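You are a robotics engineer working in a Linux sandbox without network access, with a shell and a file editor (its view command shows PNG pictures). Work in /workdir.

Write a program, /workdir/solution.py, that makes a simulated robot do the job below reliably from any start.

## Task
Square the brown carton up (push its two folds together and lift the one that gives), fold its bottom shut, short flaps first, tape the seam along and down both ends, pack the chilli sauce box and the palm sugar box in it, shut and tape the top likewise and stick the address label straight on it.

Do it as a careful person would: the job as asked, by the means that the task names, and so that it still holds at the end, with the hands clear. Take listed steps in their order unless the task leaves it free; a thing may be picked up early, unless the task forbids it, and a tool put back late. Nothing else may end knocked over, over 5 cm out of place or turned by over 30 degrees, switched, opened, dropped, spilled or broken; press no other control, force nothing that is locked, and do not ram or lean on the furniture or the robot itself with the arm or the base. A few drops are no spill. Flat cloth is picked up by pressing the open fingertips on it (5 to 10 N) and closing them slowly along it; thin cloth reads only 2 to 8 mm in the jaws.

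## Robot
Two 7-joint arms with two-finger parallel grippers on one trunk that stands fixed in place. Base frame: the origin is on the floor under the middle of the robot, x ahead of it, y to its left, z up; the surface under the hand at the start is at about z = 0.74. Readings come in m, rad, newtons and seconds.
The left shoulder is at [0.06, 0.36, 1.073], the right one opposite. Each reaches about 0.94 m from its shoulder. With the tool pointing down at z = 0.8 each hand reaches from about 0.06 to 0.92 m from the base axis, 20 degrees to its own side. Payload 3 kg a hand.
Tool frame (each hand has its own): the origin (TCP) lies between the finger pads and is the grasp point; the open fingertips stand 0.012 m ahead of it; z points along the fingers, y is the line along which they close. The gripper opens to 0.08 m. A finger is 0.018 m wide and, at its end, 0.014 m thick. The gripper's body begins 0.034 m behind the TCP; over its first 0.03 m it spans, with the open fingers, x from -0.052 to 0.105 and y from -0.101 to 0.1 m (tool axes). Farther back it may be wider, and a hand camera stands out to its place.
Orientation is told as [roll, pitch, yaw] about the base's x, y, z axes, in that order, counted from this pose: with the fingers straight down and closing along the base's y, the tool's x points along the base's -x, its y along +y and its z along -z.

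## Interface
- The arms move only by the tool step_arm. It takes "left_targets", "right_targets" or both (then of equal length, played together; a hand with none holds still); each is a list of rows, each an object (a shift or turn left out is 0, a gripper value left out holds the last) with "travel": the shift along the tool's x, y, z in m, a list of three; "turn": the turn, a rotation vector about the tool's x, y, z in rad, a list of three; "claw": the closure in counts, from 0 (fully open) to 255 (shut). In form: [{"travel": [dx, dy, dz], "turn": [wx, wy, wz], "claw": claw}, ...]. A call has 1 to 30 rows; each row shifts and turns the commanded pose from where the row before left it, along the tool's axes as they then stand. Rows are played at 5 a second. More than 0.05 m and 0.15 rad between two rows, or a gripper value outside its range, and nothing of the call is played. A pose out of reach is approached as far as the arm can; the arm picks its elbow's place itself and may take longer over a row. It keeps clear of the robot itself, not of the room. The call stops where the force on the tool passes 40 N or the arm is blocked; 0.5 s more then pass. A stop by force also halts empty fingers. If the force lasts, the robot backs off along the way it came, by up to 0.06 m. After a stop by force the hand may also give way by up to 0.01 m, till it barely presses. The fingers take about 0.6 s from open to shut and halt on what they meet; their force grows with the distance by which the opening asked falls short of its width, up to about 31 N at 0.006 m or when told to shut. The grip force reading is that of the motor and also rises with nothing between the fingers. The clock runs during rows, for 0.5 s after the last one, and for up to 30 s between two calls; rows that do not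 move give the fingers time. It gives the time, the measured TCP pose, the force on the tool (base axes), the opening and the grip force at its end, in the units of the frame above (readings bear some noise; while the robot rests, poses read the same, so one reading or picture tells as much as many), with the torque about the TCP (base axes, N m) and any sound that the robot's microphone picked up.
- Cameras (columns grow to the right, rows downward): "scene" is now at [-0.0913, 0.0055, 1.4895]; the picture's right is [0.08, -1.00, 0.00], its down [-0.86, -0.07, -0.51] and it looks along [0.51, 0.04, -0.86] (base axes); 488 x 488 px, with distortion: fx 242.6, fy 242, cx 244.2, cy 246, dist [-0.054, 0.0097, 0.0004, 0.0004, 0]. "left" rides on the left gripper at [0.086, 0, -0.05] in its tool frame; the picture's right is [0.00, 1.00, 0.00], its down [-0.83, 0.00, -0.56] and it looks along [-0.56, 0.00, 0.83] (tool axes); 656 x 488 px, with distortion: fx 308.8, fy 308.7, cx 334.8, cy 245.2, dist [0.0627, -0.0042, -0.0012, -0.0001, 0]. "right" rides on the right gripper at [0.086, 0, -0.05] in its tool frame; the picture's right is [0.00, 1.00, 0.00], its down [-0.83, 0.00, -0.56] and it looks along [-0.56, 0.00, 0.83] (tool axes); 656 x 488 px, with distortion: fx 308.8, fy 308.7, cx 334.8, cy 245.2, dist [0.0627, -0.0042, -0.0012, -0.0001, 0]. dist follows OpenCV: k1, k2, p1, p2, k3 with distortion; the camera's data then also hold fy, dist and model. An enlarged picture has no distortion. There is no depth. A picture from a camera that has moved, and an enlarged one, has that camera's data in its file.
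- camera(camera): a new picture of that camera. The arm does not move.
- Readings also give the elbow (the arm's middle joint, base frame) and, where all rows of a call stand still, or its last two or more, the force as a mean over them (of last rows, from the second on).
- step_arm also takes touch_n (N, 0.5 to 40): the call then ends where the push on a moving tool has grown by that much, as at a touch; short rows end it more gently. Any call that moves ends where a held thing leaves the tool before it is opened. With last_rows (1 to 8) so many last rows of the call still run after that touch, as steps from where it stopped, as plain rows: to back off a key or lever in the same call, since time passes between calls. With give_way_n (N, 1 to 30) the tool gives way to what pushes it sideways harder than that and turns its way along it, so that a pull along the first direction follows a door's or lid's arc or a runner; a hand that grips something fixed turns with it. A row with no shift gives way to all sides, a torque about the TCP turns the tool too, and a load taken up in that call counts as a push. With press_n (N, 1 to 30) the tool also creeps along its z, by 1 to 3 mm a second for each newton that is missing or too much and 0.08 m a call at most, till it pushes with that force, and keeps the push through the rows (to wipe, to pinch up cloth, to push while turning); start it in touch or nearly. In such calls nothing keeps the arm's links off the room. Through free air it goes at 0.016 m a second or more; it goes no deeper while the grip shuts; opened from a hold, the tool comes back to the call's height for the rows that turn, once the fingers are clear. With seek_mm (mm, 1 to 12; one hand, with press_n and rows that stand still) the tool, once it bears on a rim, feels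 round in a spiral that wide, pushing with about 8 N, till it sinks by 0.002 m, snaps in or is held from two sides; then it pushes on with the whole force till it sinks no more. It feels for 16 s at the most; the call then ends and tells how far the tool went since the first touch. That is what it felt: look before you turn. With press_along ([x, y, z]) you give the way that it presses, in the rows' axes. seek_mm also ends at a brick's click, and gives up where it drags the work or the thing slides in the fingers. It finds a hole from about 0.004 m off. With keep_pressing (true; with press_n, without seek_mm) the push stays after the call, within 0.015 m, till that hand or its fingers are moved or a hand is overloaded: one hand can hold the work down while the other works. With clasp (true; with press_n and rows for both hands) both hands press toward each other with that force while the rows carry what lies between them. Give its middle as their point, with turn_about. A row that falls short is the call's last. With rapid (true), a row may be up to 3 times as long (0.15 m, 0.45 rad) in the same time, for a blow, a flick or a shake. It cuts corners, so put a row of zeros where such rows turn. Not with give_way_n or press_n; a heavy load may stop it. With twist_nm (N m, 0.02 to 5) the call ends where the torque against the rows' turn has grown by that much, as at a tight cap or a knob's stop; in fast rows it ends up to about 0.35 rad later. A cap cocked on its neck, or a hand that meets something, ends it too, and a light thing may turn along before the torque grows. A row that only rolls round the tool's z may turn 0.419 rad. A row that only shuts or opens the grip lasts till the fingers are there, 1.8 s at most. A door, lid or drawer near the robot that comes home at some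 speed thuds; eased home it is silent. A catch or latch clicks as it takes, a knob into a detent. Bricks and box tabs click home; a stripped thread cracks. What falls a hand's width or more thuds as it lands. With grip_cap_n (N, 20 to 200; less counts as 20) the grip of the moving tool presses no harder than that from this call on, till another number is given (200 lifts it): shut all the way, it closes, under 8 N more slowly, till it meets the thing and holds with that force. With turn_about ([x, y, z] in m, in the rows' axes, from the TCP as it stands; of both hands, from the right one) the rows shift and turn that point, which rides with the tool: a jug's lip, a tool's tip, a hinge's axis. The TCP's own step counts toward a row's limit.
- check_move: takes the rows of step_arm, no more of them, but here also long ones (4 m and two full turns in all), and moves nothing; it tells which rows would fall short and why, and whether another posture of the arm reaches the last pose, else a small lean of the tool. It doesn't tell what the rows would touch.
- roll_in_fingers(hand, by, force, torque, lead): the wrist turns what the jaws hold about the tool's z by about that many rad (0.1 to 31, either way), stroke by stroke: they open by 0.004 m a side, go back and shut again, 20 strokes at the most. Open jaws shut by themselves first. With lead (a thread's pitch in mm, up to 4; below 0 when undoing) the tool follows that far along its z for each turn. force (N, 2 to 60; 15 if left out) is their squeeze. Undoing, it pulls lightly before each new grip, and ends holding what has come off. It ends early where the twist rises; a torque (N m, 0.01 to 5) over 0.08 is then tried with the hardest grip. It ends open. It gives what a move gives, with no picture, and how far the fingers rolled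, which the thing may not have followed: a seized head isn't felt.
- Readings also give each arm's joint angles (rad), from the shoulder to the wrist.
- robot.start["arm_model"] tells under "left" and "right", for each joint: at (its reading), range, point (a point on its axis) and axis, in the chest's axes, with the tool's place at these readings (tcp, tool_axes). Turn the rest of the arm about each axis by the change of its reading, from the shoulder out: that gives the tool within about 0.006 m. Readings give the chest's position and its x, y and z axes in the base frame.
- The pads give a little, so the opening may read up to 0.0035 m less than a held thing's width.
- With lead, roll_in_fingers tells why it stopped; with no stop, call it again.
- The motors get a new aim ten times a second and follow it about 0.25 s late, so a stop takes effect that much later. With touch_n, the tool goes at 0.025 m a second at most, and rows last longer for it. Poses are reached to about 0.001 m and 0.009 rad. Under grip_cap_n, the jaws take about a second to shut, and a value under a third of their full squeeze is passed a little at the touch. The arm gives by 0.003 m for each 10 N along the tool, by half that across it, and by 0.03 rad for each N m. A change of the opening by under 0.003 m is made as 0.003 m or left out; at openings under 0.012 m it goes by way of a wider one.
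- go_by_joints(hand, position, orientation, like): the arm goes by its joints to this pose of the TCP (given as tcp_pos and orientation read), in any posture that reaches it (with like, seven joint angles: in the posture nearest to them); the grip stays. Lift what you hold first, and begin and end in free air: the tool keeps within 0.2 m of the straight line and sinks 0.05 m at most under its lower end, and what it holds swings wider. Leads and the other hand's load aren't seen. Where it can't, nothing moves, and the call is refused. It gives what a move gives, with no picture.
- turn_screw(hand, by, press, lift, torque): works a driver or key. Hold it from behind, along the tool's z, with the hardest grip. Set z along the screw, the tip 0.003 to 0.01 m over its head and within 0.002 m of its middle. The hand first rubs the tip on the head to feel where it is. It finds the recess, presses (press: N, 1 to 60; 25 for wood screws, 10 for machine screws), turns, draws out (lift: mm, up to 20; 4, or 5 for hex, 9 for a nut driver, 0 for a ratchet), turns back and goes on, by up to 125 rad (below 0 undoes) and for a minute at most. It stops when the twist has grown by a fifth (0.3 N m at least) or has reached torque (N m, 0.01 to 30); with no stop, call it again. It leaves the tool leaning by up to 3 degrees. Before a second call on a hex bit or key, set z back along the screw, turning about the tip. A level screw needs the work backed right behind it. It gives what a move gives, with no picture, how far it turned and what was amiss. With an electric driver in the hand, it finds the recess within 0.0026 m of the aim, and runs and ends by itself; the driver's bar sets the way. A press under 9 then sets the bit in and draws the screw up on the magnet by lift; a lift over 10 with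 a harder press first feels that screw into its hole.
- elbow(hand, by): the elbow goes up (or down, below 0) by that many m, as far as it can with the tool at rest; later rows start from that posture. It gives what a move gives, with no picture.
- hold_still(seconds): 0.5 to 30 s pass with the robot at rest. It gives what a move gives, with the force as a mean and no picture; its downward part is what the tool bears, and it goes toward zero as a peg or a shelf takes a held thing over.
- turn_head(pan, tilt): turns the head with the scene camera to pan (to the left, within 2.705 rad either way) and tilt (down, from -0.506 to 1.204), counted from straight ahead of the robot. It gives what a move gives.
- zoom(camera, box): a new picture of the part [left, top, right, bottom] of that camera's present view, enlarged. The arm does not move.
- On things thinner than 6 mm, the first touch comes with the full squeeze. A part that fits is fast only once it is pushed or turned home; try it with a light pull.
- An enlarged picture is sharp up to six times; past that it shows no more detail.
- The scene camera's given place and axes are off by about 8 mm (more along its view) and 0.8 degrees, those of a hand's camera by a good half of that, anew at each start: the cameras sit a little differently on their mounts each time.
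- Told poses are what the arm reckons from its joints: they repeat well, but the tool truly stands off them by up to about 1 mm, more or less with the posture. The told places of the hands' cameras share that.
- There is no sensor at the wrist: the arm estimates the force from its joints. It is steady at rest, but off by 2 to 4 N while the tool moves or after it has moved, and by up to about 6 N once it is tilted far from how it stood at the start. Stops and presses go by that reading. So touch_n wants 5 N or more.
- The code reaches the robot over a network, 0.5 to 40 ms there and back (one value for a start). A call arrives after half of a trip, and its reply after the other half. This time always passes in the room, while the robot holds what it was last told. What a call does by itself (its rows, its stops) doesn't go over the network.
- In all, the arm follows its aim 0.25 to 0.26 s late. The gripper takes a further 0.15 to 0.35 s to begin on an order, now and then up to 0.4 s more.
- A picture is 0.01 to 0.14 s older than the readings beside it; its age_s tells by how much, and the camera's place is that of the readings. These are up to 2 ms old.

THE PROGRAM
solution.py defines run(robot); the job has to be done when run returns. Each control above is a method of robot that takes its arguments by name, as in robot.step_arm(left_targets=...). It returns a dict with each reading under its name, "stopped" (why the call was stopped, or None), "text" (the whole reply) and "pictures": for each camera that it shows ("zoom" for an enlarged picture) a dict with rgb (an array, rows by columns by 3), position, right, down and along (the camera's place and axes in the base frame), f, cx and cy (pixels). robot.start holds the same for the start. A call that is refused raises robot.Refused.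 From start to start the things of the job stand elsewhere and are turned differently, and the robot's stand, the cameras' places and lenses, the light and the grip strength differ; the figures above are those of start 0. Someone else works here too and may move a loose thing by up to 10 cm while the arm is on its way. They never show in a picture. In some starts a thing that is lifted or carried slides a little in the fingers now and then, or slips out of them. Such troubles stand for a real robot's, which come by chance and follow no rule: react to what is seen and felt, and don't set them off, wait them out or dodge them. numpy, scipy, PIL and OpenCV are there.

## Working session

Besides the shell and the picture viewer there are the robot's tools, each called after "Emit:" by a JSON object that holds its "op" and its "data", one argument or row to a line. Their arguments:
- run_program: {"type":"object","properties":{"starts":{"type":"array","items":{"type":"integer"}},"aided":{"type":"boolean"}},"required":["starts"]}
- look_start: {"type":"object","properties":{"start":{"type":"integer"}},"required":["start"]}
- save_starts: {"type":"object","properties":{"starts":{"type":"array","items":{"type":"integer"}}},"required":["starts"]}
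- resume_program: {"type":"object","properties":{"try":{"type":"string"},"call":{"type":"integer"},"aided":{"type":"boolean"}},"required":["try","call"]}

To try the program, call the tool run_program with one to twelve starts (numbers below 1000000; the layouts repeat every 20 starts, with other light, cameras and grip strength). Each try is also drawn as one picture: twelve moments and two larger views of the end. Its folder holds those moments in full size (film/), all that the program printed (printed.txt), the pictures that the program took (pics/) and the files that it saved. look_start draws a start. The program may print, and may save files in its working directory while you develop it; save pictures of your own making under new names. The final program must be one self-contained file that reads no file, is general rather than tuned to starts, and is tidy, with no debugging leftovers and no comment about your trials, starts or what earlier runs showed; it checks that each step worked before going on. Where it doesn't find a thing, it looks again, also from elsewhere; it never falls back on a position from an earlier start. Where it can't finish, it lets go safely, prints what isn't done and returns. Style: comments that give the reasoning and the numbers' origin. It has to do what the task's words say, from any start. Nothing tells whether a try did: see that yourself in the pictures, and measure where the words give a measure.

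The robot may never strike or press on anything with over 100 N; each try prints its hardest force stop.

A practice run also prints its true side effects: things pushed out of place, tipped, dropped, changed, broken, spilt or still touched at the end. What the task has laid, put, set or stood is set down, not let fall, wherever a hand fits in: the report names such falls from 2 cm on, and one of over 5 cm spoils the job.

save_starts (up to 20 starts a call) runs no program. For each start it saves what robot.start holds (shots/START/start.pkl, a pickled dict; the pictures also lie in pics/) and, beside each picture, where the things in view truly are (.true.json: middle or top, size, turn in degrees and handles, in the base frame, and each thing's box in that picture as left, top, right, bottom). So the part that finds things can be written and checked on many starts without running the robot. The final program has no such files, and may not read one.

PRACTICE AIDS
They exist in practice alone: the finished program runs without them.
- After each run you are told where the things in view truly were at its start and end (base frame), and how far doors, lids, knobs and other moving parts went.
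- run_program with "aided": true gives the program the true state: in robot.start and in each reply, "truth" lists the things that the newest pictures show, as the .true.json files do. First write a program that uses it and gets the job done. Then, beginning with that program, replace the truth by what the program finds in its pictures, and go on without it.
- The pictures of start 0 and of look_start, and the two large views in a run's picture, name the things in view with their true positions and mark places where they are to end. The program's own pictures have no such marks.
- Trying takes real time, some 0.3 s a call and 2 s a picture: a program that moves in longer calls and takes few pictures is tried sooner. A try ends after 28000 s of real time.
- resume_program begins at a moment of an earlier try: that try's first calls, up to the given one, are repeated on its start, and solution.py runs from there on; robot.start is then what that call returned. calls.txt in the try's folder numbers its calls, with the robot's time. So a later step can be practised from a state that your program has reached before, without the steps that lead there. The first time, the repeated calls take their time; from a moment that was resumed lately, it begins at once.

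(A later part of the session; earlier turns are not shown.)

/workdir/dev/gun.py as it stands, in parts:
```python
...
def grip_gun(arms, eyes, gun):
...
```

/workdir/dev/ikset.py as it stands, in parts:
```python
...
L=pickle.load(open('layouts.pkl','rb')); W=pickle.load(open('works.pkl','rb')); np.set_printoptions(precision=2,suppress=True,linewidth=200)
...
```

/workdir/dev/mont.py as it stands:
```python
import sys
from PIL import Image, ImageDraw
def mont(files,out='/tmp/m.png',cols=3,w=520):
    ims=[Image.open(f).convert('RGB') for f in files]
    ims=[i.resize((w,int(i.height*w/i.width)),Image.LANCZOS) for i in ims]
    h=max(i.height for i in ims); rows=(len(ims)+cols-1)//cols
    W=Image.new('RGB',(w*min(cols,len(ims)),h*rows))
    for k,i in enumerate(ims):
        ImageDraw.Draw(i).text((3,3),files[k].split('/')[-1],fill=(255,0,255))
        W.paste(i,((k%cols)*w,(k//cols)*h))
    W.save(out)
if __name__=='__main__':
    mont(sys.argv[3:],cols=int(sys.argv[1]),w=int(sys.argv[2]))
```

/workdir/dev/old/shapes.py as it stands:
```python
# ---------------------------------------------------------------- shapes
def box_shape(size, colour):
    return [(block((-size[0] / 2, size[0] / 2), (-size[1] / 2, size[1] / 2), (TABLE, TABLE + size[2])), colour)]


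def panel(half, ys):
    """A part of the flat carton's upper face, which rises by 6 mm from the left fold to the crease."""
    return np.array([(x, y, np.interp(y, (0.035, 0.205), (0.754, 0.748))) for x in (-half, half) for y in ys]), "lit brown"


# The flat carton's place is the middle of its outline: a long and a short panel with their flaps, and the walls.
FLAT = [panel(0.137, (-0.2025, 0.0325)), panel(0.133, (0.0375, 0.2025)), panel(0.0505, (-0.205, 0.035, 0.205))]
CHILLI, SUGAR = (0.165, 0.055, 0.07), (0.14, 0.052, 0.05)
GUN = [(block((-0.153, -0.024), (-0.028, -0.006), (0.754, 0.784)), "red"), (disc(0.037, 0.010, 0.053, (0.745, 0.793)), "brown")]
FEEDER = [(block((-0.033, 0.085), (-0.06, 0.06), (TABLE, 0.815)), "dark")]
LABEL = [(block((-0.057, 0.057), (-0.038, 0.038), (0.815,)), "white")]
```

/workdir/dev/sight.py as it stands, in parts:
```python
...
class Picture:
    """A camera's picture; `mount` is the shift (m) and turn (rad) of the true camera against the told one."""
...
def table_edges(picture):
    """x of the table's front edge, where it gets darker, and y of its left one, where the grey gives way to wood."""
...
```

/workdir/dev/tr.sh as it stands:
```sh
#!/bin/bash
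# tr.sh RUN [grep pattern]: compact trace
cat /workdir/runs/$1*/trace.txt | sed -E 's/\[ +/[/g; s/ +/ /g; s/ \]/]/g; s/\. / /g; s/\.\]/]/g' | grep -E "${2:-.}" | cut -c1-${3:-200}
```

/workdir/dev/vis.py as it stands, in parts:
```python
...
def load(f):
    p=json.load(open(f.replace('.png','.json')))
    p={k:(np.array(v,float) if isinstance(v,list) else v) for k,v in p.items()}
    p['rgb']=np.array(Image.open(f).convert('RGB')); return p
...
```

Emit:
{"op": "run_program", "data": {
  "starts": [0,10,6,19],
  "aided": true
}}

```text
start 0: the program ran to its end; ended at 309 s after 207 calls; force stops 0; side effects: kit tape gun is still touched; picture: runs/093_start0/film.png
truly, at the start (base frame, m): brown carton middle [0.43, -0.037, 0.742], turned -68.0 degrees; chilli sauce box middle [0.462, 0.191, 0.775], turned 8.0 degrees; brown carton inside top [0.388, -0.054, 0.828], turned -68.0 degrees; palm sugar box middle [0.472, 0.337, 0.765], turned -175.0 degrees; address label middle [0.646, 0.199, 0.815], turned -116.0 degrees; leaflet middle [0.78, -0.174, 0.873], turned -93.0 degrees; brown carton back top flap middle [0.581, -0.16, 0.752], turned to 0.0 degrees (shut 90.0, open 0.0); brown carton back wall middle [0.494, -0.195, 0.752], turned to 178.0 degrees (shut 90.0, open 0.0); label feeder middle [0.67, 0.188, 0.777], turned -116.0 degrees; brown carton back bottom flap middle [0.407, -0.23, 0.752], turned to 0.0 degrees (shut 90.0, open 0.0); brown carton front top flap middle [0.517, -0.002, 0.742], turned to 0.0 degrees (shut 90.0, open 0.0); brown carton left top flap middle [0.5, 0.029, 0.749], turned to 0.0 degrees (shut 90.0, open 0.0); red tape gun middle [0.589, -0.509, 0.769], turned 16.0 degrees; brown carton left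 wall middle [0.417, -0.005, 0.749], turned to 2.0 degrees (shut 90.0, open 0.0); brown carton front bottom flap middle [0.343, -0.073, 0.742], turned to 0.0 degrees (shut 90.0, open 0.0); jar lid middle [0.565, 0.67, 0.755], turned -90.0 degrees
truly, at the end (base frame, m): brown carton middle [0.467, -0.075, 0.742], turned -76.0 degrees; chilli sauce box middle [0.641, 0.373, 0.775], turned -30.0 degrees; brown carton inside top [0.424, -0.086, 0.828], turned -76.0 degrees; palm sugar box middle [0.472, 0.337, 0.765], turned -175.0 degrees; address label middle [0.646, 0.199, 0.815], turned -116.0 degrees; red tape gun middle [0.54, -0.51, 0.816], turned -90.0 degrees; brown carton back wall middle [0.509, -0.24, 0.752], turned to 178.0 degrees (shut 90.0, open 0.0); brown carton back bottom flap middle [0.418, -0.263, 0.752], turned to 0.0 degrees (shut 90.0, open 0.0); brown carton back top flap middle [0.6, -0.217, 0.752], turned to -0.0 degrees (shut 90.0, open 0.0); leaflet middle [0.784, -0.171, 0.873], turned -92.0 degrees; brown carton front bottom flap middle [0.376, -0.098, 0.742], turned to 0.0 degrees (shut 90.0, open 0.0); brown carton front top flap middle [0.558, -0.052, 0.742], turned to 0.1 degrees (shut 90.0, open 0.0); label feeder middle [0.67, 0.188, 0.777], turned -116.0 degrees; brown carton left wall middle [0.459, -0.041, 0.749], turned to 2.0 degrees (shut 90.0, open 0.0); brown carton left bottom flap middle [0.372, -0.063, 0.748], turned to 0.3 degrees (shut 90.0, open 0.0); brown carton left top flap middle [0.546, -0.019, 0.749], turned to 0.1 degrees (shut 90.0, open 0.0)
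truly, parts that move: brown carton back top flap turns from 90 (shut) to 0 (open) degrees: 0 at the start, -0.1 to 0 on the way, -0 at the end; brown carton back wall turns from 90 (shut) to 0 (open) degrees: 178 at the start, 178 to 178 on the way, 178 at the end; brown carton back bottom flap turns from 90 (shut) to 0 (open) degrees: 0 at the start, 0 to 0 on the way, 0 at the end; brown carton front top flap turns from 90 (shut) to 0 (open) degrees: 0 at the start, 0 to 0.1 on the way, 0.1 at the end; brown carton left top flap turns from 90 (shut) to 0 (open) degrees: 0 at the start, 0 to 0.1 on the way, 0.1 at the end; brown carton left wall turns from 90 (shut) to 0 (open) degrees: 2 at the start, 2 to 2 on the way, 2 at the end; brown carton front bottom flap turns from 90 (shut) to 0 (open) degrees: 0 at the start, 0 to 0.1 on the way, 0 at the end; brown carton left bottom flap turns from 90 (shut) to 0 (open) degrees: 0 at the start, 0 to 0.3 on the way, 0.3 at the end
9 OVER(0.66,-0.58,-59) OVER(0.64,-0.50,125) OVER(0.64,-0.49,120) OVER(0.65,-0.50,107) OVER(0.58,-0.50,97) OVER(0.66,-0.51,111) OVER(0.62,-0.50,102) OVER(0.59,-0.50,90)
TROUBLE call 204 the gun does not come back to its place [('extra', 1603), ('tidy_gun', 1424)]

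start 10: the program ran to its end; ended at 319 s after 224 calls; force stops 0; side effects: none; picture: runs/093_start10/film.png
truly, at the start (base frame, m): brown carton middle [0.605, -0.245, 0.742], turned -90.0 degrees; chilli sauce box middle [0.55, -0.04, 0.775], turned 2.0 degrees; brown carton inside top [0.56, -0.245, 0.828], turned -90.0 degrees; palm sugar box middle [0.616, 0.131, 0.765], turned -1.0 degrees; address label middle [0.725, 0.005, 0.815], turned -90.0 degrees; brown carton back bottom flap middle [0.511, -0.415, 0.752], turned to 0.0 degrees (shut 90.0, open 0.0); brown carton back wall middle [0.605, -0.415, 0.752], turned to 178.0 degrees (shut 90.0, open 0.0); brown carton front bottom flap middle [0.511, -0.245, 0.742], turned to 0.0 degrees (shut 90.0, open 0.0); label feeder middle [0.751, 0.005, 0.777], turned -90.0 degrees; brown carton left bottom flap middle [0.515, -0.21, 0.749], turned to 0.0 degrees (shut 90.0, open 0.0); brown carton left wall middle [0.605, -0.21, 0.749], turned to 2.0 degrees (shut 90.0, open 0.0); brown carton back top flap middle [0.699, -0.415, 0.752], turned to 0.0 degrees (shut 90.0, open 0.0); brown carton front top flap middle [0.699, -0.245, 0.742], turned to 0.0 degrees (shut 90.0, open 0.0); brown carton left top flap middle [0.695, -0.21, 0.749], turned to 0.0 degrees (shut 90.0, open 0.0)
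truly, at the end (base frame, m): brown carton middle [0.567, -0.156, 0.742], turned -81.0 degrees; chilli sauce box middle [0.758, 0.231, 0.775], turned 0.0 degrees; brown carton inside top [0.522, -0.163, 0.828], turned -81.0 degrees; palm sugar box middle [0.653, 0.173, 0.765], turned -30.0 degrees; address label middle [0.725, 0.005, 0.815], turned -90.0 degrees; brown carton right bottom flap middle [0.509, -0.373, 0.745], turned to 0.0 degrees (shut 90.0, open 0.0); brown carton back bottom flap middle [0.5, -0.339, 0.751], turned to 0.1 degrees (shut 90.0, open 0.0); jar lid middle [0.665, 0.47, 0.755], turned -90.0 degrees
truly, parts that move: brown carton back bottom flap turns from 90 (shut) to 0 (open) degrees: 0 at the start, 0 to 0.1 on the way, 0.1 at the end; brown carton back wall turns from 90 (shut) to 0 (open) degrees: 178 at the start, 178 to 178 on the way, 178 at the end; brown carton front bottom flap turns from 90 (shut) to 0 (open) degrees: 0 at the start, 0 to 0.1 on the way, 0.1 at the end; brown carton left bottom flap turns from 90 (shut) to 0 (open) degrees: 0 at the start, 0 to 0.2 on the way, 0.2 at the end; brown carton left wall turns from 90 (shut) to 0 (open) degrees: 2 at the start, 2 to 2 on the way, 2 at the end; brown carton back top flap turns from 90 (shut) to 0 (open) degrees: 0 at the start, 0 to 0 on the way, 0 at the end; brown carton front top flap turns from 90 (shut) to 0 (open) degrees: 0 at the start, 0 to 0 on the way, 0 at the end; brown carton left top flap turns from 90 (shut) to 0 (open) degrees: 0 at the start, 0 to 0 on the way, 0 at the end
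9 ?OVER(0.6464, -0.7708, -87.6 deg) ON_ROLL(0.55,-0.62,-89) ?(0.6289, -0.7033, -0.2 deg) (0.63,-0.67,9)
10 ?(0.8272, -0.7108, 110.2 deg) ?(0.8271, -0.7109, 110.2 deg) ?(0.8266, -0.7110, 110.2 deg) ?(0.8270, -0.7108, 110.2 deg) ?(0.8266, -0.7109, 110.2 deg) ?(0.8264, -0.7110, 110.2 deg) ?(0.8270, -0.7108, 110.2 deg) ?(0.8267, -0.7110, 110.2 deg)
TROUBLE call 219 the gun does not come back to its place [('extra', 1603), ('tidy_gun', 1424)]

start 6: the program ran to its end; ended at 354 s after 276 calls; force stops 0; side effects: none; picture: runs/093_start6/film.png
truly, at the start (base frame, m): brown carton middle [0.711, -0.214, 0.742], turned -113.0 degrees; chilli sauce box middle [0.718, -0.005, 0.775], turned -163.0 degrees; brown carton inside top [0.67, -0.197, 0.828], turned -113.0 degrees; palm sugar box middle [0.581, 0.215, 0.765], turned 112.0 degrees; address label middle [0.756, 0.176, 0.815], turned -122.0 degrees; brown carton back bottom flap middle [0.558, -0.333, 0.752], turned to 0.0 degrees (shut 90.0, open 0.0); brown carton right bottom flap middle [0.547, -0.367, 0.745], turned to -0.0 degrees (shut 90.0, open 0.0); brown carton front bottom flap middle [0.625, -0.177, 0.742], turned to 0.0 degrees (shut 90.0, open 0.0); brown carton left bottom flap middle [0.642, -0.146, 0.749], turned to 0.0 degrees (shut 90.0, open 0.0); brown carton back wall middle [0.644, -0.37, 0.752], turned to 178.0 degrees (shut 90.0, open 0.0); brown carton left wall middle [0.725, -0.182, 0.749], turned to 2.0 degrees (shut 90.0, open 0.0); brown carton back top flap middle [0.73, -0.407, 0.752], turned to 0.0 degrees (shut 90.0, open 0.0); label feeder middle [0.778, 0.162, 0.777], turned -122.0 degrees; brown carton front top flap middle [0.797, -0.251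, 0.742], turned to 0.0 degrees (shut 90.0, open 0.0); brown carton left top flap middle [0.808, -0.218, 0.749], turned to 0.0 degrees (shut 90.0, open 0.0)
truly, at the end (base frame, m): brown carton middle [0.594, -0.079, 0.742], turned -66.0 degrees; chilli sauce box middle [0.81, 0.316, 0.775], turned -180.0 degrees; brown carton inside top [0.553, -0.097, 0.828], turned -66.0 degrees; palm sugar box middle [0.613, 0.288, 0.765], turned 150.0 degrees; address label middle [0.756, 0.176, 0.815], turned -122.0 degrees
truly, parts that move: brown carton back bottom flap turns from 90 (shut) to 0 (open) degrees: 0 at the start, 0 to 0 on the way, 0 at the end; brown carton right bottom flap turns from 90 (shut) to 0 (open) degrees: -0 at the start, -0 to -0 on the way, 0 at the end; brown carton front bottom flap turns from 90 (shut) to 0 (open) degrees: 0 at the start, 0 to 0.1 on the way, 0.1 at the end; brown carton left bottom flap turns from 90 (shut) to 0 (open) degrees: 0 at the start, 0 to 0.1 on the way, 0.1 at the end; brown carton back wall turns from 90 (shut) to 0 (open) degrees: 178 at the start, 178 to 178 on the way, 178 at the end; brown carton left wall turns from 90 (shut) to 0 (open) degrees: 2 at the start, 2 to 2 on the way, 2 at the end; brown carton back top flap turns from 90 (shut) to 0 (open) degrees: 0 at the start, 0 to 0 on the way, 0 at the end; brown carton front top flap turns from 90 (shut) to 0 (open) degrees: 0 at the start, 0 to 0.1 on the way, 0.1 at the end
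9 OVER(0.65,-0.67,-78) ?OVER(0.8373, -0.5553, 118.2 deg) ON_ROLL(0.67,-0.53,-90) ?(0.7662, -0.6121, -14.2 deg) ?(0.7552, -0.5800, 9.0 deg)
10 ?(0.8284, -0.6134, 113.1 deg) ?(0.7537, -0.5819, 8.4 deg)
SPY 195  :0 stopped in row 27 (right hand): the held thing left the tool; the commanded pose is now the measured one []
12 ?ON_ROLL(0.6667, -0.7901, 113.3 deg) ?(0.7516, -0.6256, -13.9 deg) ?(0.7575, -0.5812, 8.4 deg)
SPY 246  :0 stopped in row 23 (right hand): the held thing left the tool; the commanded pose is now the measured one []
8
TROUBLE call 273 the tape gun is not to be seen [('extra', 1603), ('tidy_gun', 1420), ('find', 1590), ('w', 1535), ('find', 619)]

start 19: the program ran to its end; ended at 296 s after 210 calls; force stops 0; side effects: none; picture: runs/093_start19/film.png
truly, at the start (base frame, m): brown carton middle [0.515, -0.264, 0.742], turned -78.0 degrees; chilli sauce box middle [0.398, -0.048, 0.775], turned -36.0 degrees; brown carton inside top [0.471, -0.273, 0.828], turned -78.0 degrees; palm sugar box middle [0.468, 0.145, 0.765], turned -18.0 degrees; address label middle [0.556, 0.016, 0.815], turned -86.0 degrees; brown carton back bottom flap middle [0.457, -0.449, 0.752], turned to 0.0 degrees (shut 90.0, open 0.0); brown carton back wall middle [0.549, -0.43, 0.752], turned to 178.0 degrees (shut 90.0, open 0.0); label feeder middle [0.582, 0.018, 0.777], turned -86.0 degrees; red tape gun middle [0.522, -0.624, 0.769], turned 13.0 degrees; brown carton back top flap middle [0.641, -0.411, 0.752], turned to 0.0 degrees (shut 90.0, open 0.0); brown carton front bottom flap middle [0.423, -0.283, 0.742], turned to 0.0 degrees (shut 90.0, open 0.0); brown carton left bottom flap middle [0.42, -0.248, 0.749], turned to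 0.0 degrees (shut 90.0, open 0.0); brown carton left wall middle [0.508, -0.229, 0.749], turned to 2.0 degrees (shut 90.0, open 0.0); brown carton front top flap middle [0.607, -0.245, 0.742], turned to 0.0 degrees (shut 90.0, open 0.0); brown carton left top flap middle [0.596, -0.211, 0.749], turned to 0.0 degrees (shut 90.0, open 0.0); leaflet middle [0.83, -0.256, 0.873], turned -77.0 degrees
truly, at the end (base frame, m): brown carton middle [0.483, -0.202, 0.742], turned -91.0 degrees; chilli sauce box middle [0.612, 0.175, 0.775], turned -30.0 degrees; brown carton inside top [0.439, -0.202, 0.828], turned -91.0 degrees; palm sugar box middle [0.468, 0.145, 0.765], turned -18.0 degrees; address label middle [0.556, 0.016, 0.815], turned -86.0 degrees; jar lid middle [0.565, 0.47, 0.755], turned -90.0 degrees; brown carton right bottom flap middle [0.391, -0.406, 0.745], turned to 0.0 degrees (shut 90.0, open 0.0); brown carton back wall middle [0.481, -0.372, 0.752], turned to 178.0 degrees (shut 90.0, open 0.0); brown carton back bottom flap middle [0.387, -0.371, 0.752], turned to 0.1 degrees (shut 90.0, open 0.0); jar lid middle [0.565, 0.56, 0.755], turned -90.0 degrees; brown carton back top flap middle [0.575, -0.373, 0.751], turned to 0.3 degrees (shut 90.0, open 0.0)
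truly, parts that move: brown carton back bottom flap turns from 90 (shut) to 0 (open) degrees: 0 at the start, 0 to 0.1 on the way, 0.1 at the end; brown carton back wall turns from 90 (shut) to 0 (open) degrees: 178 at the start, 178 to 178 on the way, 178 at the end; brown carton back top flap turns from 90 (shut) to 0 (open) degrees: 0 at the start, 0 to 0.3 on the way, 0.3 at the end; brown carton front bottom flap turns from 90 (shut) to 0 (open) degrees: 0 at the start, 0 to 0.1 on the way, 0 at the end; brown carton left bottom flap turns from 90 (shut) to 0 (open) degrees: 0 at the start, 0 to 0.2 on the way, 0.2 at the end; brown carton left wall turns from 90 (shut) to 0 (open) degrees: 2 at the start, 2 to 2 on the way, 2 at the end; brown carton front top flap turns from 90 (shut) to 0 (open) degrees: 0 at the start, 0 to 0 on the way, -0 at the end; brown carton left top flap turns from 90 (shut) to 0 (open) degrees: 0 at the start, 0 to 0.1 on the way, 0.1 at the end
9 ?OVER(0.6527, -0.7212, -77.4 deg) ON_ROLL(0.45,-0.58,-93) (0.52,-0.63,3)
10 ?(0.8233, -0.6797, 128.7 deg) ?(0.8237, -0.6799, 130.4 deg) ?(0.8237, -0.6799, 130.4 deg) ?(0.8238, -0.6799, 130.5 deg) ?(0.8234, -0.6796, 130.4 deg) ?(0.8237, -0.6800, 130.4 deg) ?(0.8241, -0.6797, 130.4 deg) ?(0.8238, -0.6799, 130.4 deg)
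TROUBLE call 205 the gun does not come back to its place [('extra', 1603), ('tidy_gun', 1424)]
```

```bash
cd /workdir/dev; ./tr.sh 093_start0 'move_gun|tilt_gun|approach gun' 170 | head -36; echo; ./tr.sh 093_start10 'move_gun|approach gun' 170 | tail -6;  echo; ./tr.sh 093_start19 'move_gun|approach gun' 170 | tail -4; ./tr.sh 093_start6 . 170 | tail -34 | head -8; ls /workdir/runs/093_start6/pics/*scene.png | tail -3
```

```text
# approach gun (0.5854, -0.5108, 16.3 deg) err -3.9 -0.7 0.3 0.74
# approach gun (0.6661, -0.5728, -59.3 deg) err 2.0 -4.8 -0.3 0.75
89 92 step right_gun move_gun:1081 r[0.681 -0.634 0.805] F[2 0 1] w0.0519 q[-0.3 0.8 -0.1 1.7 0.1 0.7 0.6] 
90 94 step right_gun move_gun:1083 r[0.681 -0.635 0.77] F[3 1 2] w0.0519 q[-0.3 0.8 -0.1 1.6 0.1 0.7 0.6] 
91 95 step right_gun move_gun:1083 r[0.681 -0.635 0.77] F[3 1 2] w0.0218 q[-0.3 0.8 -0.1 1.6 0.1 0.7 0.6] 
92 101 step right_gun move_gun:1089 r[0.608 -0.45 0.782] F[0 1 -3] w0.0218 q[-0.6 0.6 0.4 2.1 -0.5 0.5 -1.4] 
93 102 step right_gun move_gun:1090 r[0.608 -0.45 0.77] F[1 1 0] w0.0218 q[-0.6 0.6 0.4 2.1 -0.6 0.5 -1.3] 
94 107 step right_gun tilt_gun:1097 r[0.543 -0.451 0.843] F[-0 1 -2] w0.0218 q[-2.1 1.7 1.1 2.6 -2.9 0.7 -0.6] 
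# approach gun (0.6454, -0.5024, 123.9 deg) err 3.5 4.2 -1.1 0.81
105 124 step right_gun move_gun:1081 r[0.626 -0.443 0.804] F[1 1 1] w0.0519 q[-0.1 0.5 -0.1 2.1 0.1 0.5 -2.3] 
106 126 step right_gun move_gun:1083 r[0.625 -0.443 0.768] F[3 1 2] w0.0519 q[-0.1 0.6 -0 2.1 0.1 0.4 -2.3] 
107 127 step right_gun move_gun:1083 r[0.625 -0.443 0.768] F[2 1 2] w0.0218 q[-0.1 0.6 -0 2.1 0.1 0.4 -2.3] 
108 131 step right_gun move_gun:1089 r[0.608 -0.448 0.78] F[1 0 -3] w0.0218 q[0 0.5 -0.2 2.2 0.2 0.4 -1.9] 
109 132 step right_gun move_gun:1090 r[0.608 -0.448 0.771] F[2 2 4] w0.0218 q[0 0.6 -0.2 2.2 0.2 0.4 -1.8] 
110 137 step right_gun tilt_gun:1097 r[0.542 -0.449 0.842] F[-1 1 -1] w0.0218 q[1.3 1 -1.2 2.6 2.9 1 -3.6] 
# approach gun (0.6464, -0.4912, 118.9 deg) err 2.3 1.5 -1.1 0.84
118 154 step right_gun move_gun:1081 r[0.631 -0.431 0.804] F[3 0 2] w0.0519 q[-0.1 0.5 0 2.1 -0 0.5 -2.2] 
119 156 step right_gun move_gun:1083 r[0.631 -0.43 0.768] F[0 0 5] w0.0519 q[-0.1 0.6 0 2.1 -0 0.4 -2.2] 
120 159 step right_gun move_gun:1083 r[0.632 -0.43 0.768] F[-0 1 2] w0.0218 q[-0.1 0.6 0 2.1 -0 0.4 -2.2] 
121 161 step right_gun move_gun:1089 r[0.608 -0.448 0.78] F[2 1 -4] w0.0218 q[-0.1 0.5 -0.1 2.2 0.1 0.4 -1.8] 
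122 162 step right_gun move_gun:1090 r[0.608 -0.448 0.769] F[2 1 -3] w0.0218 q[-0.1 0.6 -0.1 2.2 0.1 0.4 -1.8] 
123 167 step right_gun tilt_gun:1097 r[0.543 -0.449 0.842] F[0 1 -1] w0.0218 q[1.3 1 -1.2 2.6 2.8 1 -3.6] 
# approach gun (0.6611, -0.4979, 106.2 deg) err 3.9 6.3 -0.8 0.80
134 183 step right_gun move_gun:1081 r[0.662 -0.438 0.804] F[2 1 0] w0.0519 q[-0.1 0.6 -0 2 0 0.6 -2] 
135 185 step right_gun move_gun:1083 r[0.662 -0.437 0.769] F[1 -0 2] w0.0519 q[-0.1 0.7 -0 2 0 0.5 -2] 
136 187 step right_gun move_gun:1083 r[0.662 -0.437 0.769] F[0 -0 1] w0.0218 q[-0.1 0.7 -0 2 0 0.5 -2] 
137 189 step right_gun move_gun:1089 r[0.61 -0.449 0.781] F[3 2 -4] w0.0218 q[-0.1 0.5 -0.1 2.2 0.1 0.4 -1.8] 
138 190 step right_gun move_gun:1090 r[0.61 -0.45 0.77] F[3 2 -1] w0.0218 q[-0.1 0.6 -0.1 2.2 0.1 0.4 -1.8] 
139 195 step right_gun tilt_gun:1097 r[0.546 -0.451 0.842] F[-1 3 -2] w0.0218 q[1.3 1 -1.2 2.6 2.8 1 -3.6] 
# approach gun (0.5855, -0.5013, 96.4 deg) err 0.6 2.4 -0.6 0.89
154 211 step right_gun move_gun:1081 r[0.595 -0.44 0.803] F[1 1 1] w0.0519 q[0 0.5 -0.1 2.2 0.1 0.5 -1.9] 
155 213 step right_gun move_gun:1083 r[0.595 -0.44 0.769] F[2 1 3] w0.0519 q[-0 0.5 -0.1 2.2 0.2 0.4 -1.9] 
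156 215 step right_gun move_gun:1083 r[0.594 -0.44 0.769] F[2 1 3] w0.0218 q[-0 0.5 -0.1 2.2 0.2 0.4 -1.9] 
157 217 step right_gun move_gun:1089 r[0.608 -0.448 0.781] F[1 0 -4] w0.0218 q[-0 0.5 -0.1 2.2 0.2 0.4 -1.9] 
158 218 step right_gun move_gun:1090 r[0.607 -0.448 0.769] F[1 1 -3] w0.0218 q[-0 0.6 -0.1 2.2 0.2 0.4 -1.8] 
159 223 step right_gun tilt_gun:1097 r[0.544 -0.45 0.842] F[-1 2 -2] w0.0218 q[-2.1 1.7 1.1 2.6 -2.9 0.7 -0.6] 

# approach gun (0.8266, -0.7115, 110.1 deg) err -0.0 -1.7 1.1 0.82
203 283 step right_gun move_gun:1081 r[0.828 -0.747 0.947] F[-0 3 -2] w0.0518 q[-0.5 1.2 0.1 0.5 -0.1 1.1 -2.4] 
# approach gun (0.8263, -0.7108, 110.1 deg) err 0.7 -1.6 1.1 0.82
211 297 step right_gun move_gun:1081 r[0.829 -0.743 0.949] F[-1 1 -2] w0.0518 q[-0.5 1.3 0.1 0.4 -0.1 1.2 -2.4] 
# approach gun (0.8268, -0.7118, 110.2 deg) err -0.4 -1.8 1.2 0.78
219 310 step right_gun move_gun:1081 r[0.827 -0.746 0.948] F[0 2 -2] w0.0518 q[-0.5 1.3 0.1 0.4 -0.1 1.2 -2.4] 

# approach gun (0.8263, -0.6811, 131.1 deg) err -2.8 -3.3 2.1 0.74
197 276 step right_gun move_gun:1081 r[0.851 -0.705 0.945] F[0 0 1] w0.0518 q[-0.5 1.2 0.2 0.5 -0.2 1.1 -2.7] 
# approach gun (0.8224, -0.6801, 130.8 deg) err 0.5 -0.8 1.8 0.75
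205 289 step right_gun move_gun:1081 r[0.853 -0.706 0.936] F[-1 0 -0] w0.0518 q[-0.5 1.3 0.2 0.5 -0.2 1.1 -2.7] 
243 328 step grip_gun:1054 r[0.661 -0.615 0.809] F[1 -2 -1] w0.0598 q[0.2 0.8 -0.7 2 2 0.7 1] 
244 330 step grip_gun:1055 r[0.661 -0.615 0.775] F[-0 0 3] w0.0598 q[0.2 0.9 -0.7 1.9 2.1 0.8 1] 
245 332 step grip_gun:1055 r[0.661 -0.614 0.774] F[2 0 1] w0.0219 q[0.2 0.9 -0.7 1.9 2.1 0.8 1] 
246 337 step :0 r[0.66 -0.695 0.976] F[1 -2 2] w0.0000 q[0.4 0.7 -1 1.8 0.5 0.8 0.7] stopped in row 23 (right hand): the held thing left the tool; the commanded pose is n
247 338 step tidy_gun:1418 r[0.66 -0.695 0.976] F[2 -2 2] w0.0800 q[0.4 0.7 -1 1.8 0.5 0.8 0.7] 
248 339 step tidy_gun withdraw:234 r[0.66 -0.695 1.05] F[2 -1 1] w0.0800 q[0.5 0.6 -1.1 1.7 0.4 0.9 0.7] 
249 342 go_b tidy_gun withdraw:235 r[0.45 -0.52 1.14] F[1 -2 1] w0.0800 q[-0.4 -0.4 -0 2.3 0 1.2 -0.4] 
250 camera tidy_gun find:1588 scene
/workdir/runs/093_start6/pics/266_scene.png
/workdir/runs/093_start6/pics/279_scene.png
/workdir/runs/093_start6/pics/281_scene.png
```

```bash
cd /workdir; rm -f /tmp/m.png; ls runs/093_start6/pics | tail -40 | grep png | tr '\n' ' '; python3 dev/mont.py 3 480 runs/093_start6/pics/281_scene.png $(ls runs/093_start6/pics/*_right.png | tail -2) $(ls runs/093_start6/pics/*_zoom.png | tail -3)
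```

```text
281_scene.png 282_zoom.png 283_zoom.png 284_zoom.png 285_zoom.png 286_zoom.png 287_zoom.png 288_zoom.png 289_zoom.png 290_zoom.png 291_zoom.png 292_zoom.png 293_zoom.png 294_zoom.png 295_zoom.png 296_zoom.png 297_zoom.png 299_right.png 301_right.png 303_zoom.png 
```

View /tmp/m.png

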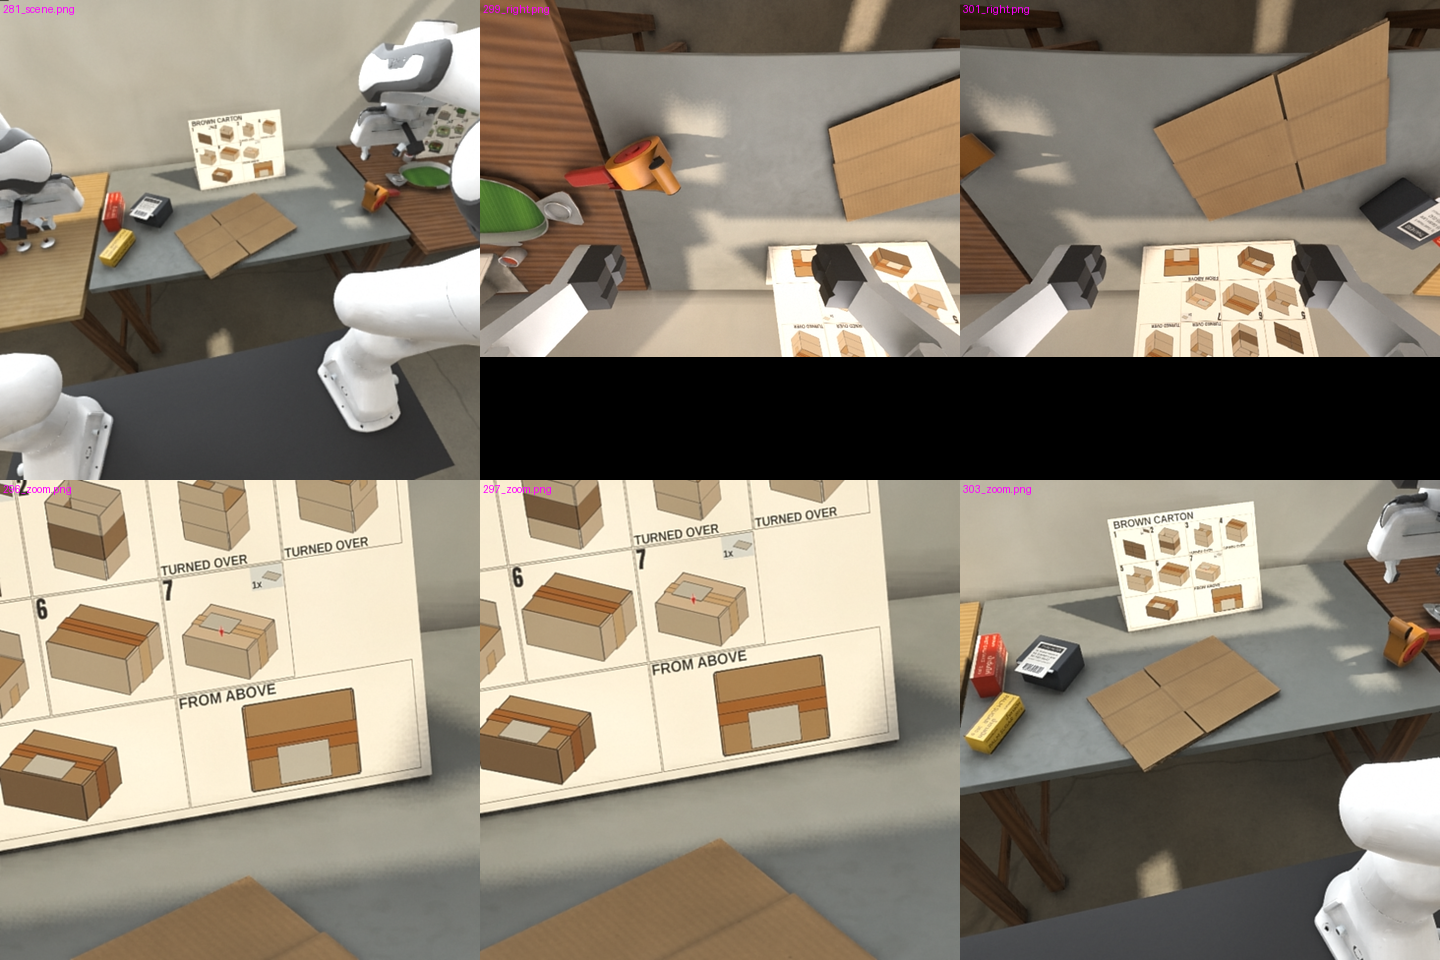

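```bash
cd /workdir/runs; for d in 08[0-9]_* 09[0-3]_*; do [ -f $d/trace.txt ] || continue; n=$(grep -c "grip_gun.*w0.02[12]" $d/trace.txt); echo "$d picks $n :" $(grep "left the tool" $d/trace.txt | sed -E 's/\[ +/[/g; s/ +/ /g' | sed -E 's/^([0-9]+) [0-9]+ step ([a-z_ ]*):[0-9]+ ([lr]\[[^]]*\]).*row ([0-9]+).*/| \2 \3 row \4/') $(grep "^# grip" $d/trace.txt | awk '{printf "%s/%s ",$3,$4}' | cut -c1-150); done
```

```text
081_start24 picks 0 :
082_start24 picks 0 : -0.0947/42.3 -0.0946/42.8 -0.0950/42.6 -0.0948/43.2
083_start24 picks 0 :
084_start24 picks 0 : | r[0.495 -0.611 0.837] row 4
085_start24 picks 0 :
086_start4 picks 0 :
087_start4 picks 0 :
088_start204 picks 0 :
088_start210 picks 0 : -0.0964/43.1 -0.0966/43.3 -0.0966/42.3 -0.0971/47.3 -0.0965/42.7 -0.0968/42.7 -0.0967/42.7 -0.0968/42.9
088_start217 picks 0 :
088_start219 picks 0 :
089_start10 picks 0 :
090_start200 picks 0 : | strip take_gun r[0.481 -0.574 0.858] row 5 | strip take_gun r[0.676 -0.545 0.997] row 24 -0.0977/41.9 -0.0972/42.2 -0.1614/4.5 -0.1236/36.0
090_start204 picks 0 :
090_start206 picks 0 :
090_start210 picks 0 : -0.0964/42.8 -0.1004/49.4 -0.0963/43.3 -0.0962/43.9 -0.0964/42.7 -0.1052/42.6 -0.0976/42.8 -0.1008/43.0 -0.0964/43.1 -0.0959/43.2
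090_start217 picks 0 : | strip take_gun r[0.481 -0.737 0.894] row 8 | strip take_gun r[0.536 -0.799 0.929] row 12 -0.0964/42.1 -0.0968/42.6 -0.0957/42.2 -0.0952/43.1 -0.0965/42.2 -0.0963/42.0 -0.0957/42.2 -0.0954/42.2
090_start219 picks 0 :
091_start0 picks 1 :
091_start10 picks 1 :
091_start19 picks 1 :
091_start6 picks 1 :
092_start0 picks 3 :
092_start10 picks 3 :
092_start19 picks 1 :
092_start6 picks 4 : | r[0.565 -0.621 0.833] row 5 | right_gun turn_gun_over r[0.64 -0.783 0.857] row 6
093_start0 picks 1 :
093_start10 picks 2 :
093_start19 picks 2 :
093_start6 picks 4 : | r[0.673 -0.669 0.987] row 27 | r[0.66 -0.695 0.976] row 23
```

```bash
cd /workdir/dev; cat kin.py | head -50; python3 - <<'E'
from ikset import *
for i in range(20): print(i,{k:np.round(v,2).tolist() for k,v in L[i].items() if k in('gun','front','left','edges','leaflet')},np.round(W[i][1],2))
print(L[0].keys())
E
```

```text
import numpy as np, pickle, sys
sys.path.insert(0,'/workdir/dev')
from base import *
class Arm:
    def __init__(s,m,chest=np.array([0,0,1.073])):
        s.q0=np.array(m['at']); s.lim=np.array(m['range']); s.pt=np.array(m['point'])+chest
        s.ax=np.array([unit(a) for a in m['axis']]); s.tcp=np.array(m['tcp'])+chest; s.R=np.array(m['tool_axes']).T
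        u,_,v=np.linalg.svd(s.R); s.R=u@v
    def fk(s,q):
        R=np.eye(3);t=np.zeros(3);P=[];A=[]
        Rs=Rot.from_rotvec(s.ax*(q-s.q0)[:,None]).as_matrix()
        for i in range(7):
            P.append(R@s.pt[i]+t);A.append(R@s.ax[i])
            t=t+R@(s.pt[i]-Rs[i]@s.pt[i]);R=R@Rs[i]
        return R@s.tcp+t,R@s.R,np.array(P),np.array(A)
    def ik(s,p,R,q,it=30,null=0.1):
        q=q.copy(); mid=s.lim.mean(1); half=(s.lim[:,1]-s.lim[:,0])/2
        for k in range(it):
            p0,Ra,P,A=s.fk(q)
            e=np.r_[p-p0,0.3*Rot.from_matrix(R@Ra.T).as_rotvec()]
            J=np.r_[np.cross(A,p0-P).T,0.3*A.T]
            Ji=J.T@np.linalg.inv(J@J.T+1e-4*np.eye(6))
            u=(q-mid)/half
            g=-null*u**5/half*(k<it-6)*3
            dq=Ji@e+(np.eye(7)-Ji@J)@g
            q=np.clip(q+dq*min(1,0.3/max(1e-9,np.abs(dq).max())),s.lim[:,0],s.lim[:,1])
            if k>8 and np.linalg.norm(e)<1e-4 and np.abs(dq).max()<2e-3: break
        p0,Ra,P,A=s.fk(q)
        return q,np.linalg.norm(p-p0)+0.3*Rot.from_matrix(R@Ra.T).magnitude()
    def margin(s,q): return np.minimum(q-s.lim[:,0],s.lim[:,1]-q)
    def path(s,way,q=None,verbose=False):
        q=s.q0.copy() if q is None else q; p0,Ra,_,_=s.fk(q); worst=0; mm=np.ones(7)*9; out=[]
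        for p,R in [w[:2] for w in way]:
            rv=Rot.from_matrix(Ra.T@R).as_rotvec(); n=int(max(np.linalg.norm(p-p0)/0.06,np.linalg.norm(rv)/0.25))+1; w=0
            for j in range(1,n+1):
                q,e=s.ik(p0+(p-p0)*j/n,Ra@Rot.from_rotvec(rv*j/n).as_matrix(),q); w=max(w,e); mm=np.minimum(mm,s.margin(q))
            p0,Ra=p,R; out.append((w,q.copy())); worst=max(worst,w)
            if verbose: print('  p',np.round(p,3),'err %.3f'%w,'q',np.round(q,2),'elbow',np.round(s.fk(q)[2][3],2))
        return worst,mm,out
D=pickle.load(open('/workdir/shots/4/start.pkl','rb'))
ARM={h:Arm(D['arm_model'][h]) for h in('left','right')}
0 {'gun': [0.59, -0.51, 16.0], 'leaflet': [0.78, -0.17, -3.0]} [ 0.45 -0.08 15.  ]
1 {'gun': [0.7, -0.48, 22.0], 'leaflet': [0.9, -0.09, -13.0]} [ 0.52 -0.08 15.  ]Traceback (most recent call last):
  File "<stdin>", line 2, in <module>
    return _wrapfunc(a, 'round', decimals=decimals, out=out)
    return _wrapit(obj, method, *args, **kwds)
    result = getattr(arr, method)(*args, **kwds)
TypeError: unsupported operand type(s) for *: 'NoneType' and 'float'
```

```bash
cd /workdir/dev; cat lib.py | head -30; python3 - <<'E'
from ikset import *
print(L[0].keys())
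out={}
for i in range(20):
    S=pickle.load(open('/workdir/shots/%d/start.pkl'%i,'rb')); P=Picture(S['pictures']['scene'],np.zeros(6)); f,l=table_edges(P); out[i]=(f,l)
    print(i,'front %.2f left %.2f'%(f,l),np.round(L[i]['gun'],2),'rel %.2f %.2f'%(L[i]['gun'][0]-f,l-L[i]['gun'][1]),np.round(W[i][1],2),L[i]['leaflet'] and np.round(L[i]['leaflet'],2))
pickle.dump(out,open('edges.pkl','wb'))
E
```

```text
import json,glob,pickle,sys,time
import numpy as np, cv2
from PIL import Image
def mods(*fs):
    G={}
    exec(compile('\n\n'.join(open('/workdir/dev/'+f).read() for f in fs),'mods','exec'),G); return G
def data(f):
    p=json.load(open(f.replace('.png','.json'))); p={k:(np.array(v,float) if isinstance(v,list) else v) for k,v in p.items()}
    p['rgb']=np.array(Image.open(f).convert('RGB')); return p
def things(pat): return {t['name']:t for f in sorted(glob.glob(pat))[::-1] for t in json.load(open(f))['things']}
def tile(ims,cols,out='/tmp/m.png'):
    h=max(i.shape[0] for i in ims); w=max(i.shape[1] for i in ims); ims=[np.pad(i,((0,h-i.shape[0]),(0,w-i.shape[1]),(0,0))) for i in ims]
    ims+=[ims[0]*0]*(-len(ims)%cols); Image.fromarray(np.vstack([np.hstack(ims[i:i+cols]) for i in range(0,len(ims),cols)])).save(out)
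def draw(G,d,pic,shape,place,k=1,im=None,reach=0.004):
    if im is None: im=cv2.resize(d['rgb'],None,fx=k,fy=k,interpolation=cv2.INTER_CUBIC)
    P,_,_=G['outline'](pic,shape,place); e=G['Edges'](pic,shape,place,reach)
    for px,c in((pic.project(place.points(P)),(0,255,255)),(e.pixels,(255,0,255))):
        for u in px: cv2.circle(im,tuple(int(v) for v in ((u+.5)*k-.5)*16),12,c,-1,cv2.LINE_AA,4)
    return im
dict_keys(['flat', 'chilli', 'sugar', 'label', 'gun', 'edge', 'leaflet'])
0 front 0.30 left 0.48 [ 0.59 -0.51 16.  ] rel 0.29 0.99 [ 0.45 -0.08 15.  ] [ 0.78 -0.17 -3.  ]
1 front 0.39 left 0.48 [ 0.7  -0.48 22.  ] rel 0.30 0.96 [ 0.52 -0.08 15.  ] [  0.9   -0.09 -13.  ]
2 front 0.47 left 0.43 [ 0.69 -0.53 10.9 ] rel 0.23 0.95 [ 0.6  -0.08 15.  ] None
3 front 0.44 left 0.37 [ 0.65 -0.59  8.81] rel 0.22 0.96 [ 0.56 -0.08 15.  ] None
4 front 0.42 left 0.38 [ 0.62 -0.57 10.  ] rel 0.20 0.95 [ 0.55 -0.08 15.  ] None
5 front 0.41 left 0.42 [ 0.62 -0.52 10.  ] rel 0.21 0.94 [ 0.55 -0.08 15.  ] None
6 front 0.48 left 0.39 [ 0.77 -0.56 10.03] rel 0.30 0.95 [ 0.6  -0.09 20.  ] None
7 front 0.36 left 0.48 [ 0.65 -0.43  4.  ] rel 0.29 0.91 [ 0.5  -0.04 15.  ] [ 0.92 -0.05  0.  ]
8 front 0.35 left 0.45 [ 0.62 -0.46 30.  ] rel 0.27 0.91 [ 0.5  -0.04 15.  ] [ 0.92 -0.21  5.  ]
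9 front 0.37 left 0.38 [ 0.57 -0.57 10.  ] rel 0.20 0.95 [ 0.5  -0.08 15.  ] [ 0.91 -0.23  0.  ]
10 front 0.39 left 0.26 [ 0.6  -0.69  8.88] rel 0.21 0.95 [ 0.52 -0.08 15.  ] None
11 front 0.42 left 0.32 [ 0.69 -0.67  1.3 ] rel 0.28 0.99 [ 0.55 -0.08 15.  ] [ 0.96 -0.31 15.  ]
12 front 0.31 left 0.33 [ 0.57 -0.56  7.  ] rel 0.26 0.89 [ 0.44 -0.08 15.  ] [ 0.86 -0.32  5.  ]
13 front 0.36 left 0.30 [ 0.59 -0.69  3.97] rel 0.23 1.00 [ 0.5  -0.08 15.  ] None
14 front 0.35 left 0.32 [  0.59  -0.65 -16.3 ] rel 0.24 0.97 [ 0.5  -0.08 15.  ] None
15 front 0.42 left 0.34 [ 0.64 -0.57 13.  ] rel 0.22 0.91 [ 0.52 -0.08 15.  ] None
16 front 0.37 left 0.34 [ 0.65 -0.63 28.  ] rel 0.28 0.97 [ 0.5  -0.09 20.  ] None
17 front 0.36 left 0.29 [ 0.57 -0.64 -8.  ] rel 0.22 0.94 [ 0.48 -0.16 20.  ] None
18 front 0.31 left 0.38 [ 0.62 -0.54  2.  ] rel 0.31 0.92 [ 0.44 -0.08 15.  ] [ 0.87 -0.21 10.  ]
19 front 0.31 left 0.27 [ 0.52 -0.62 13.  ] rel 0.21 0.89 [ 0.46 -0.23 20.  ] [ 0.83 -0.26 13.  ]
```

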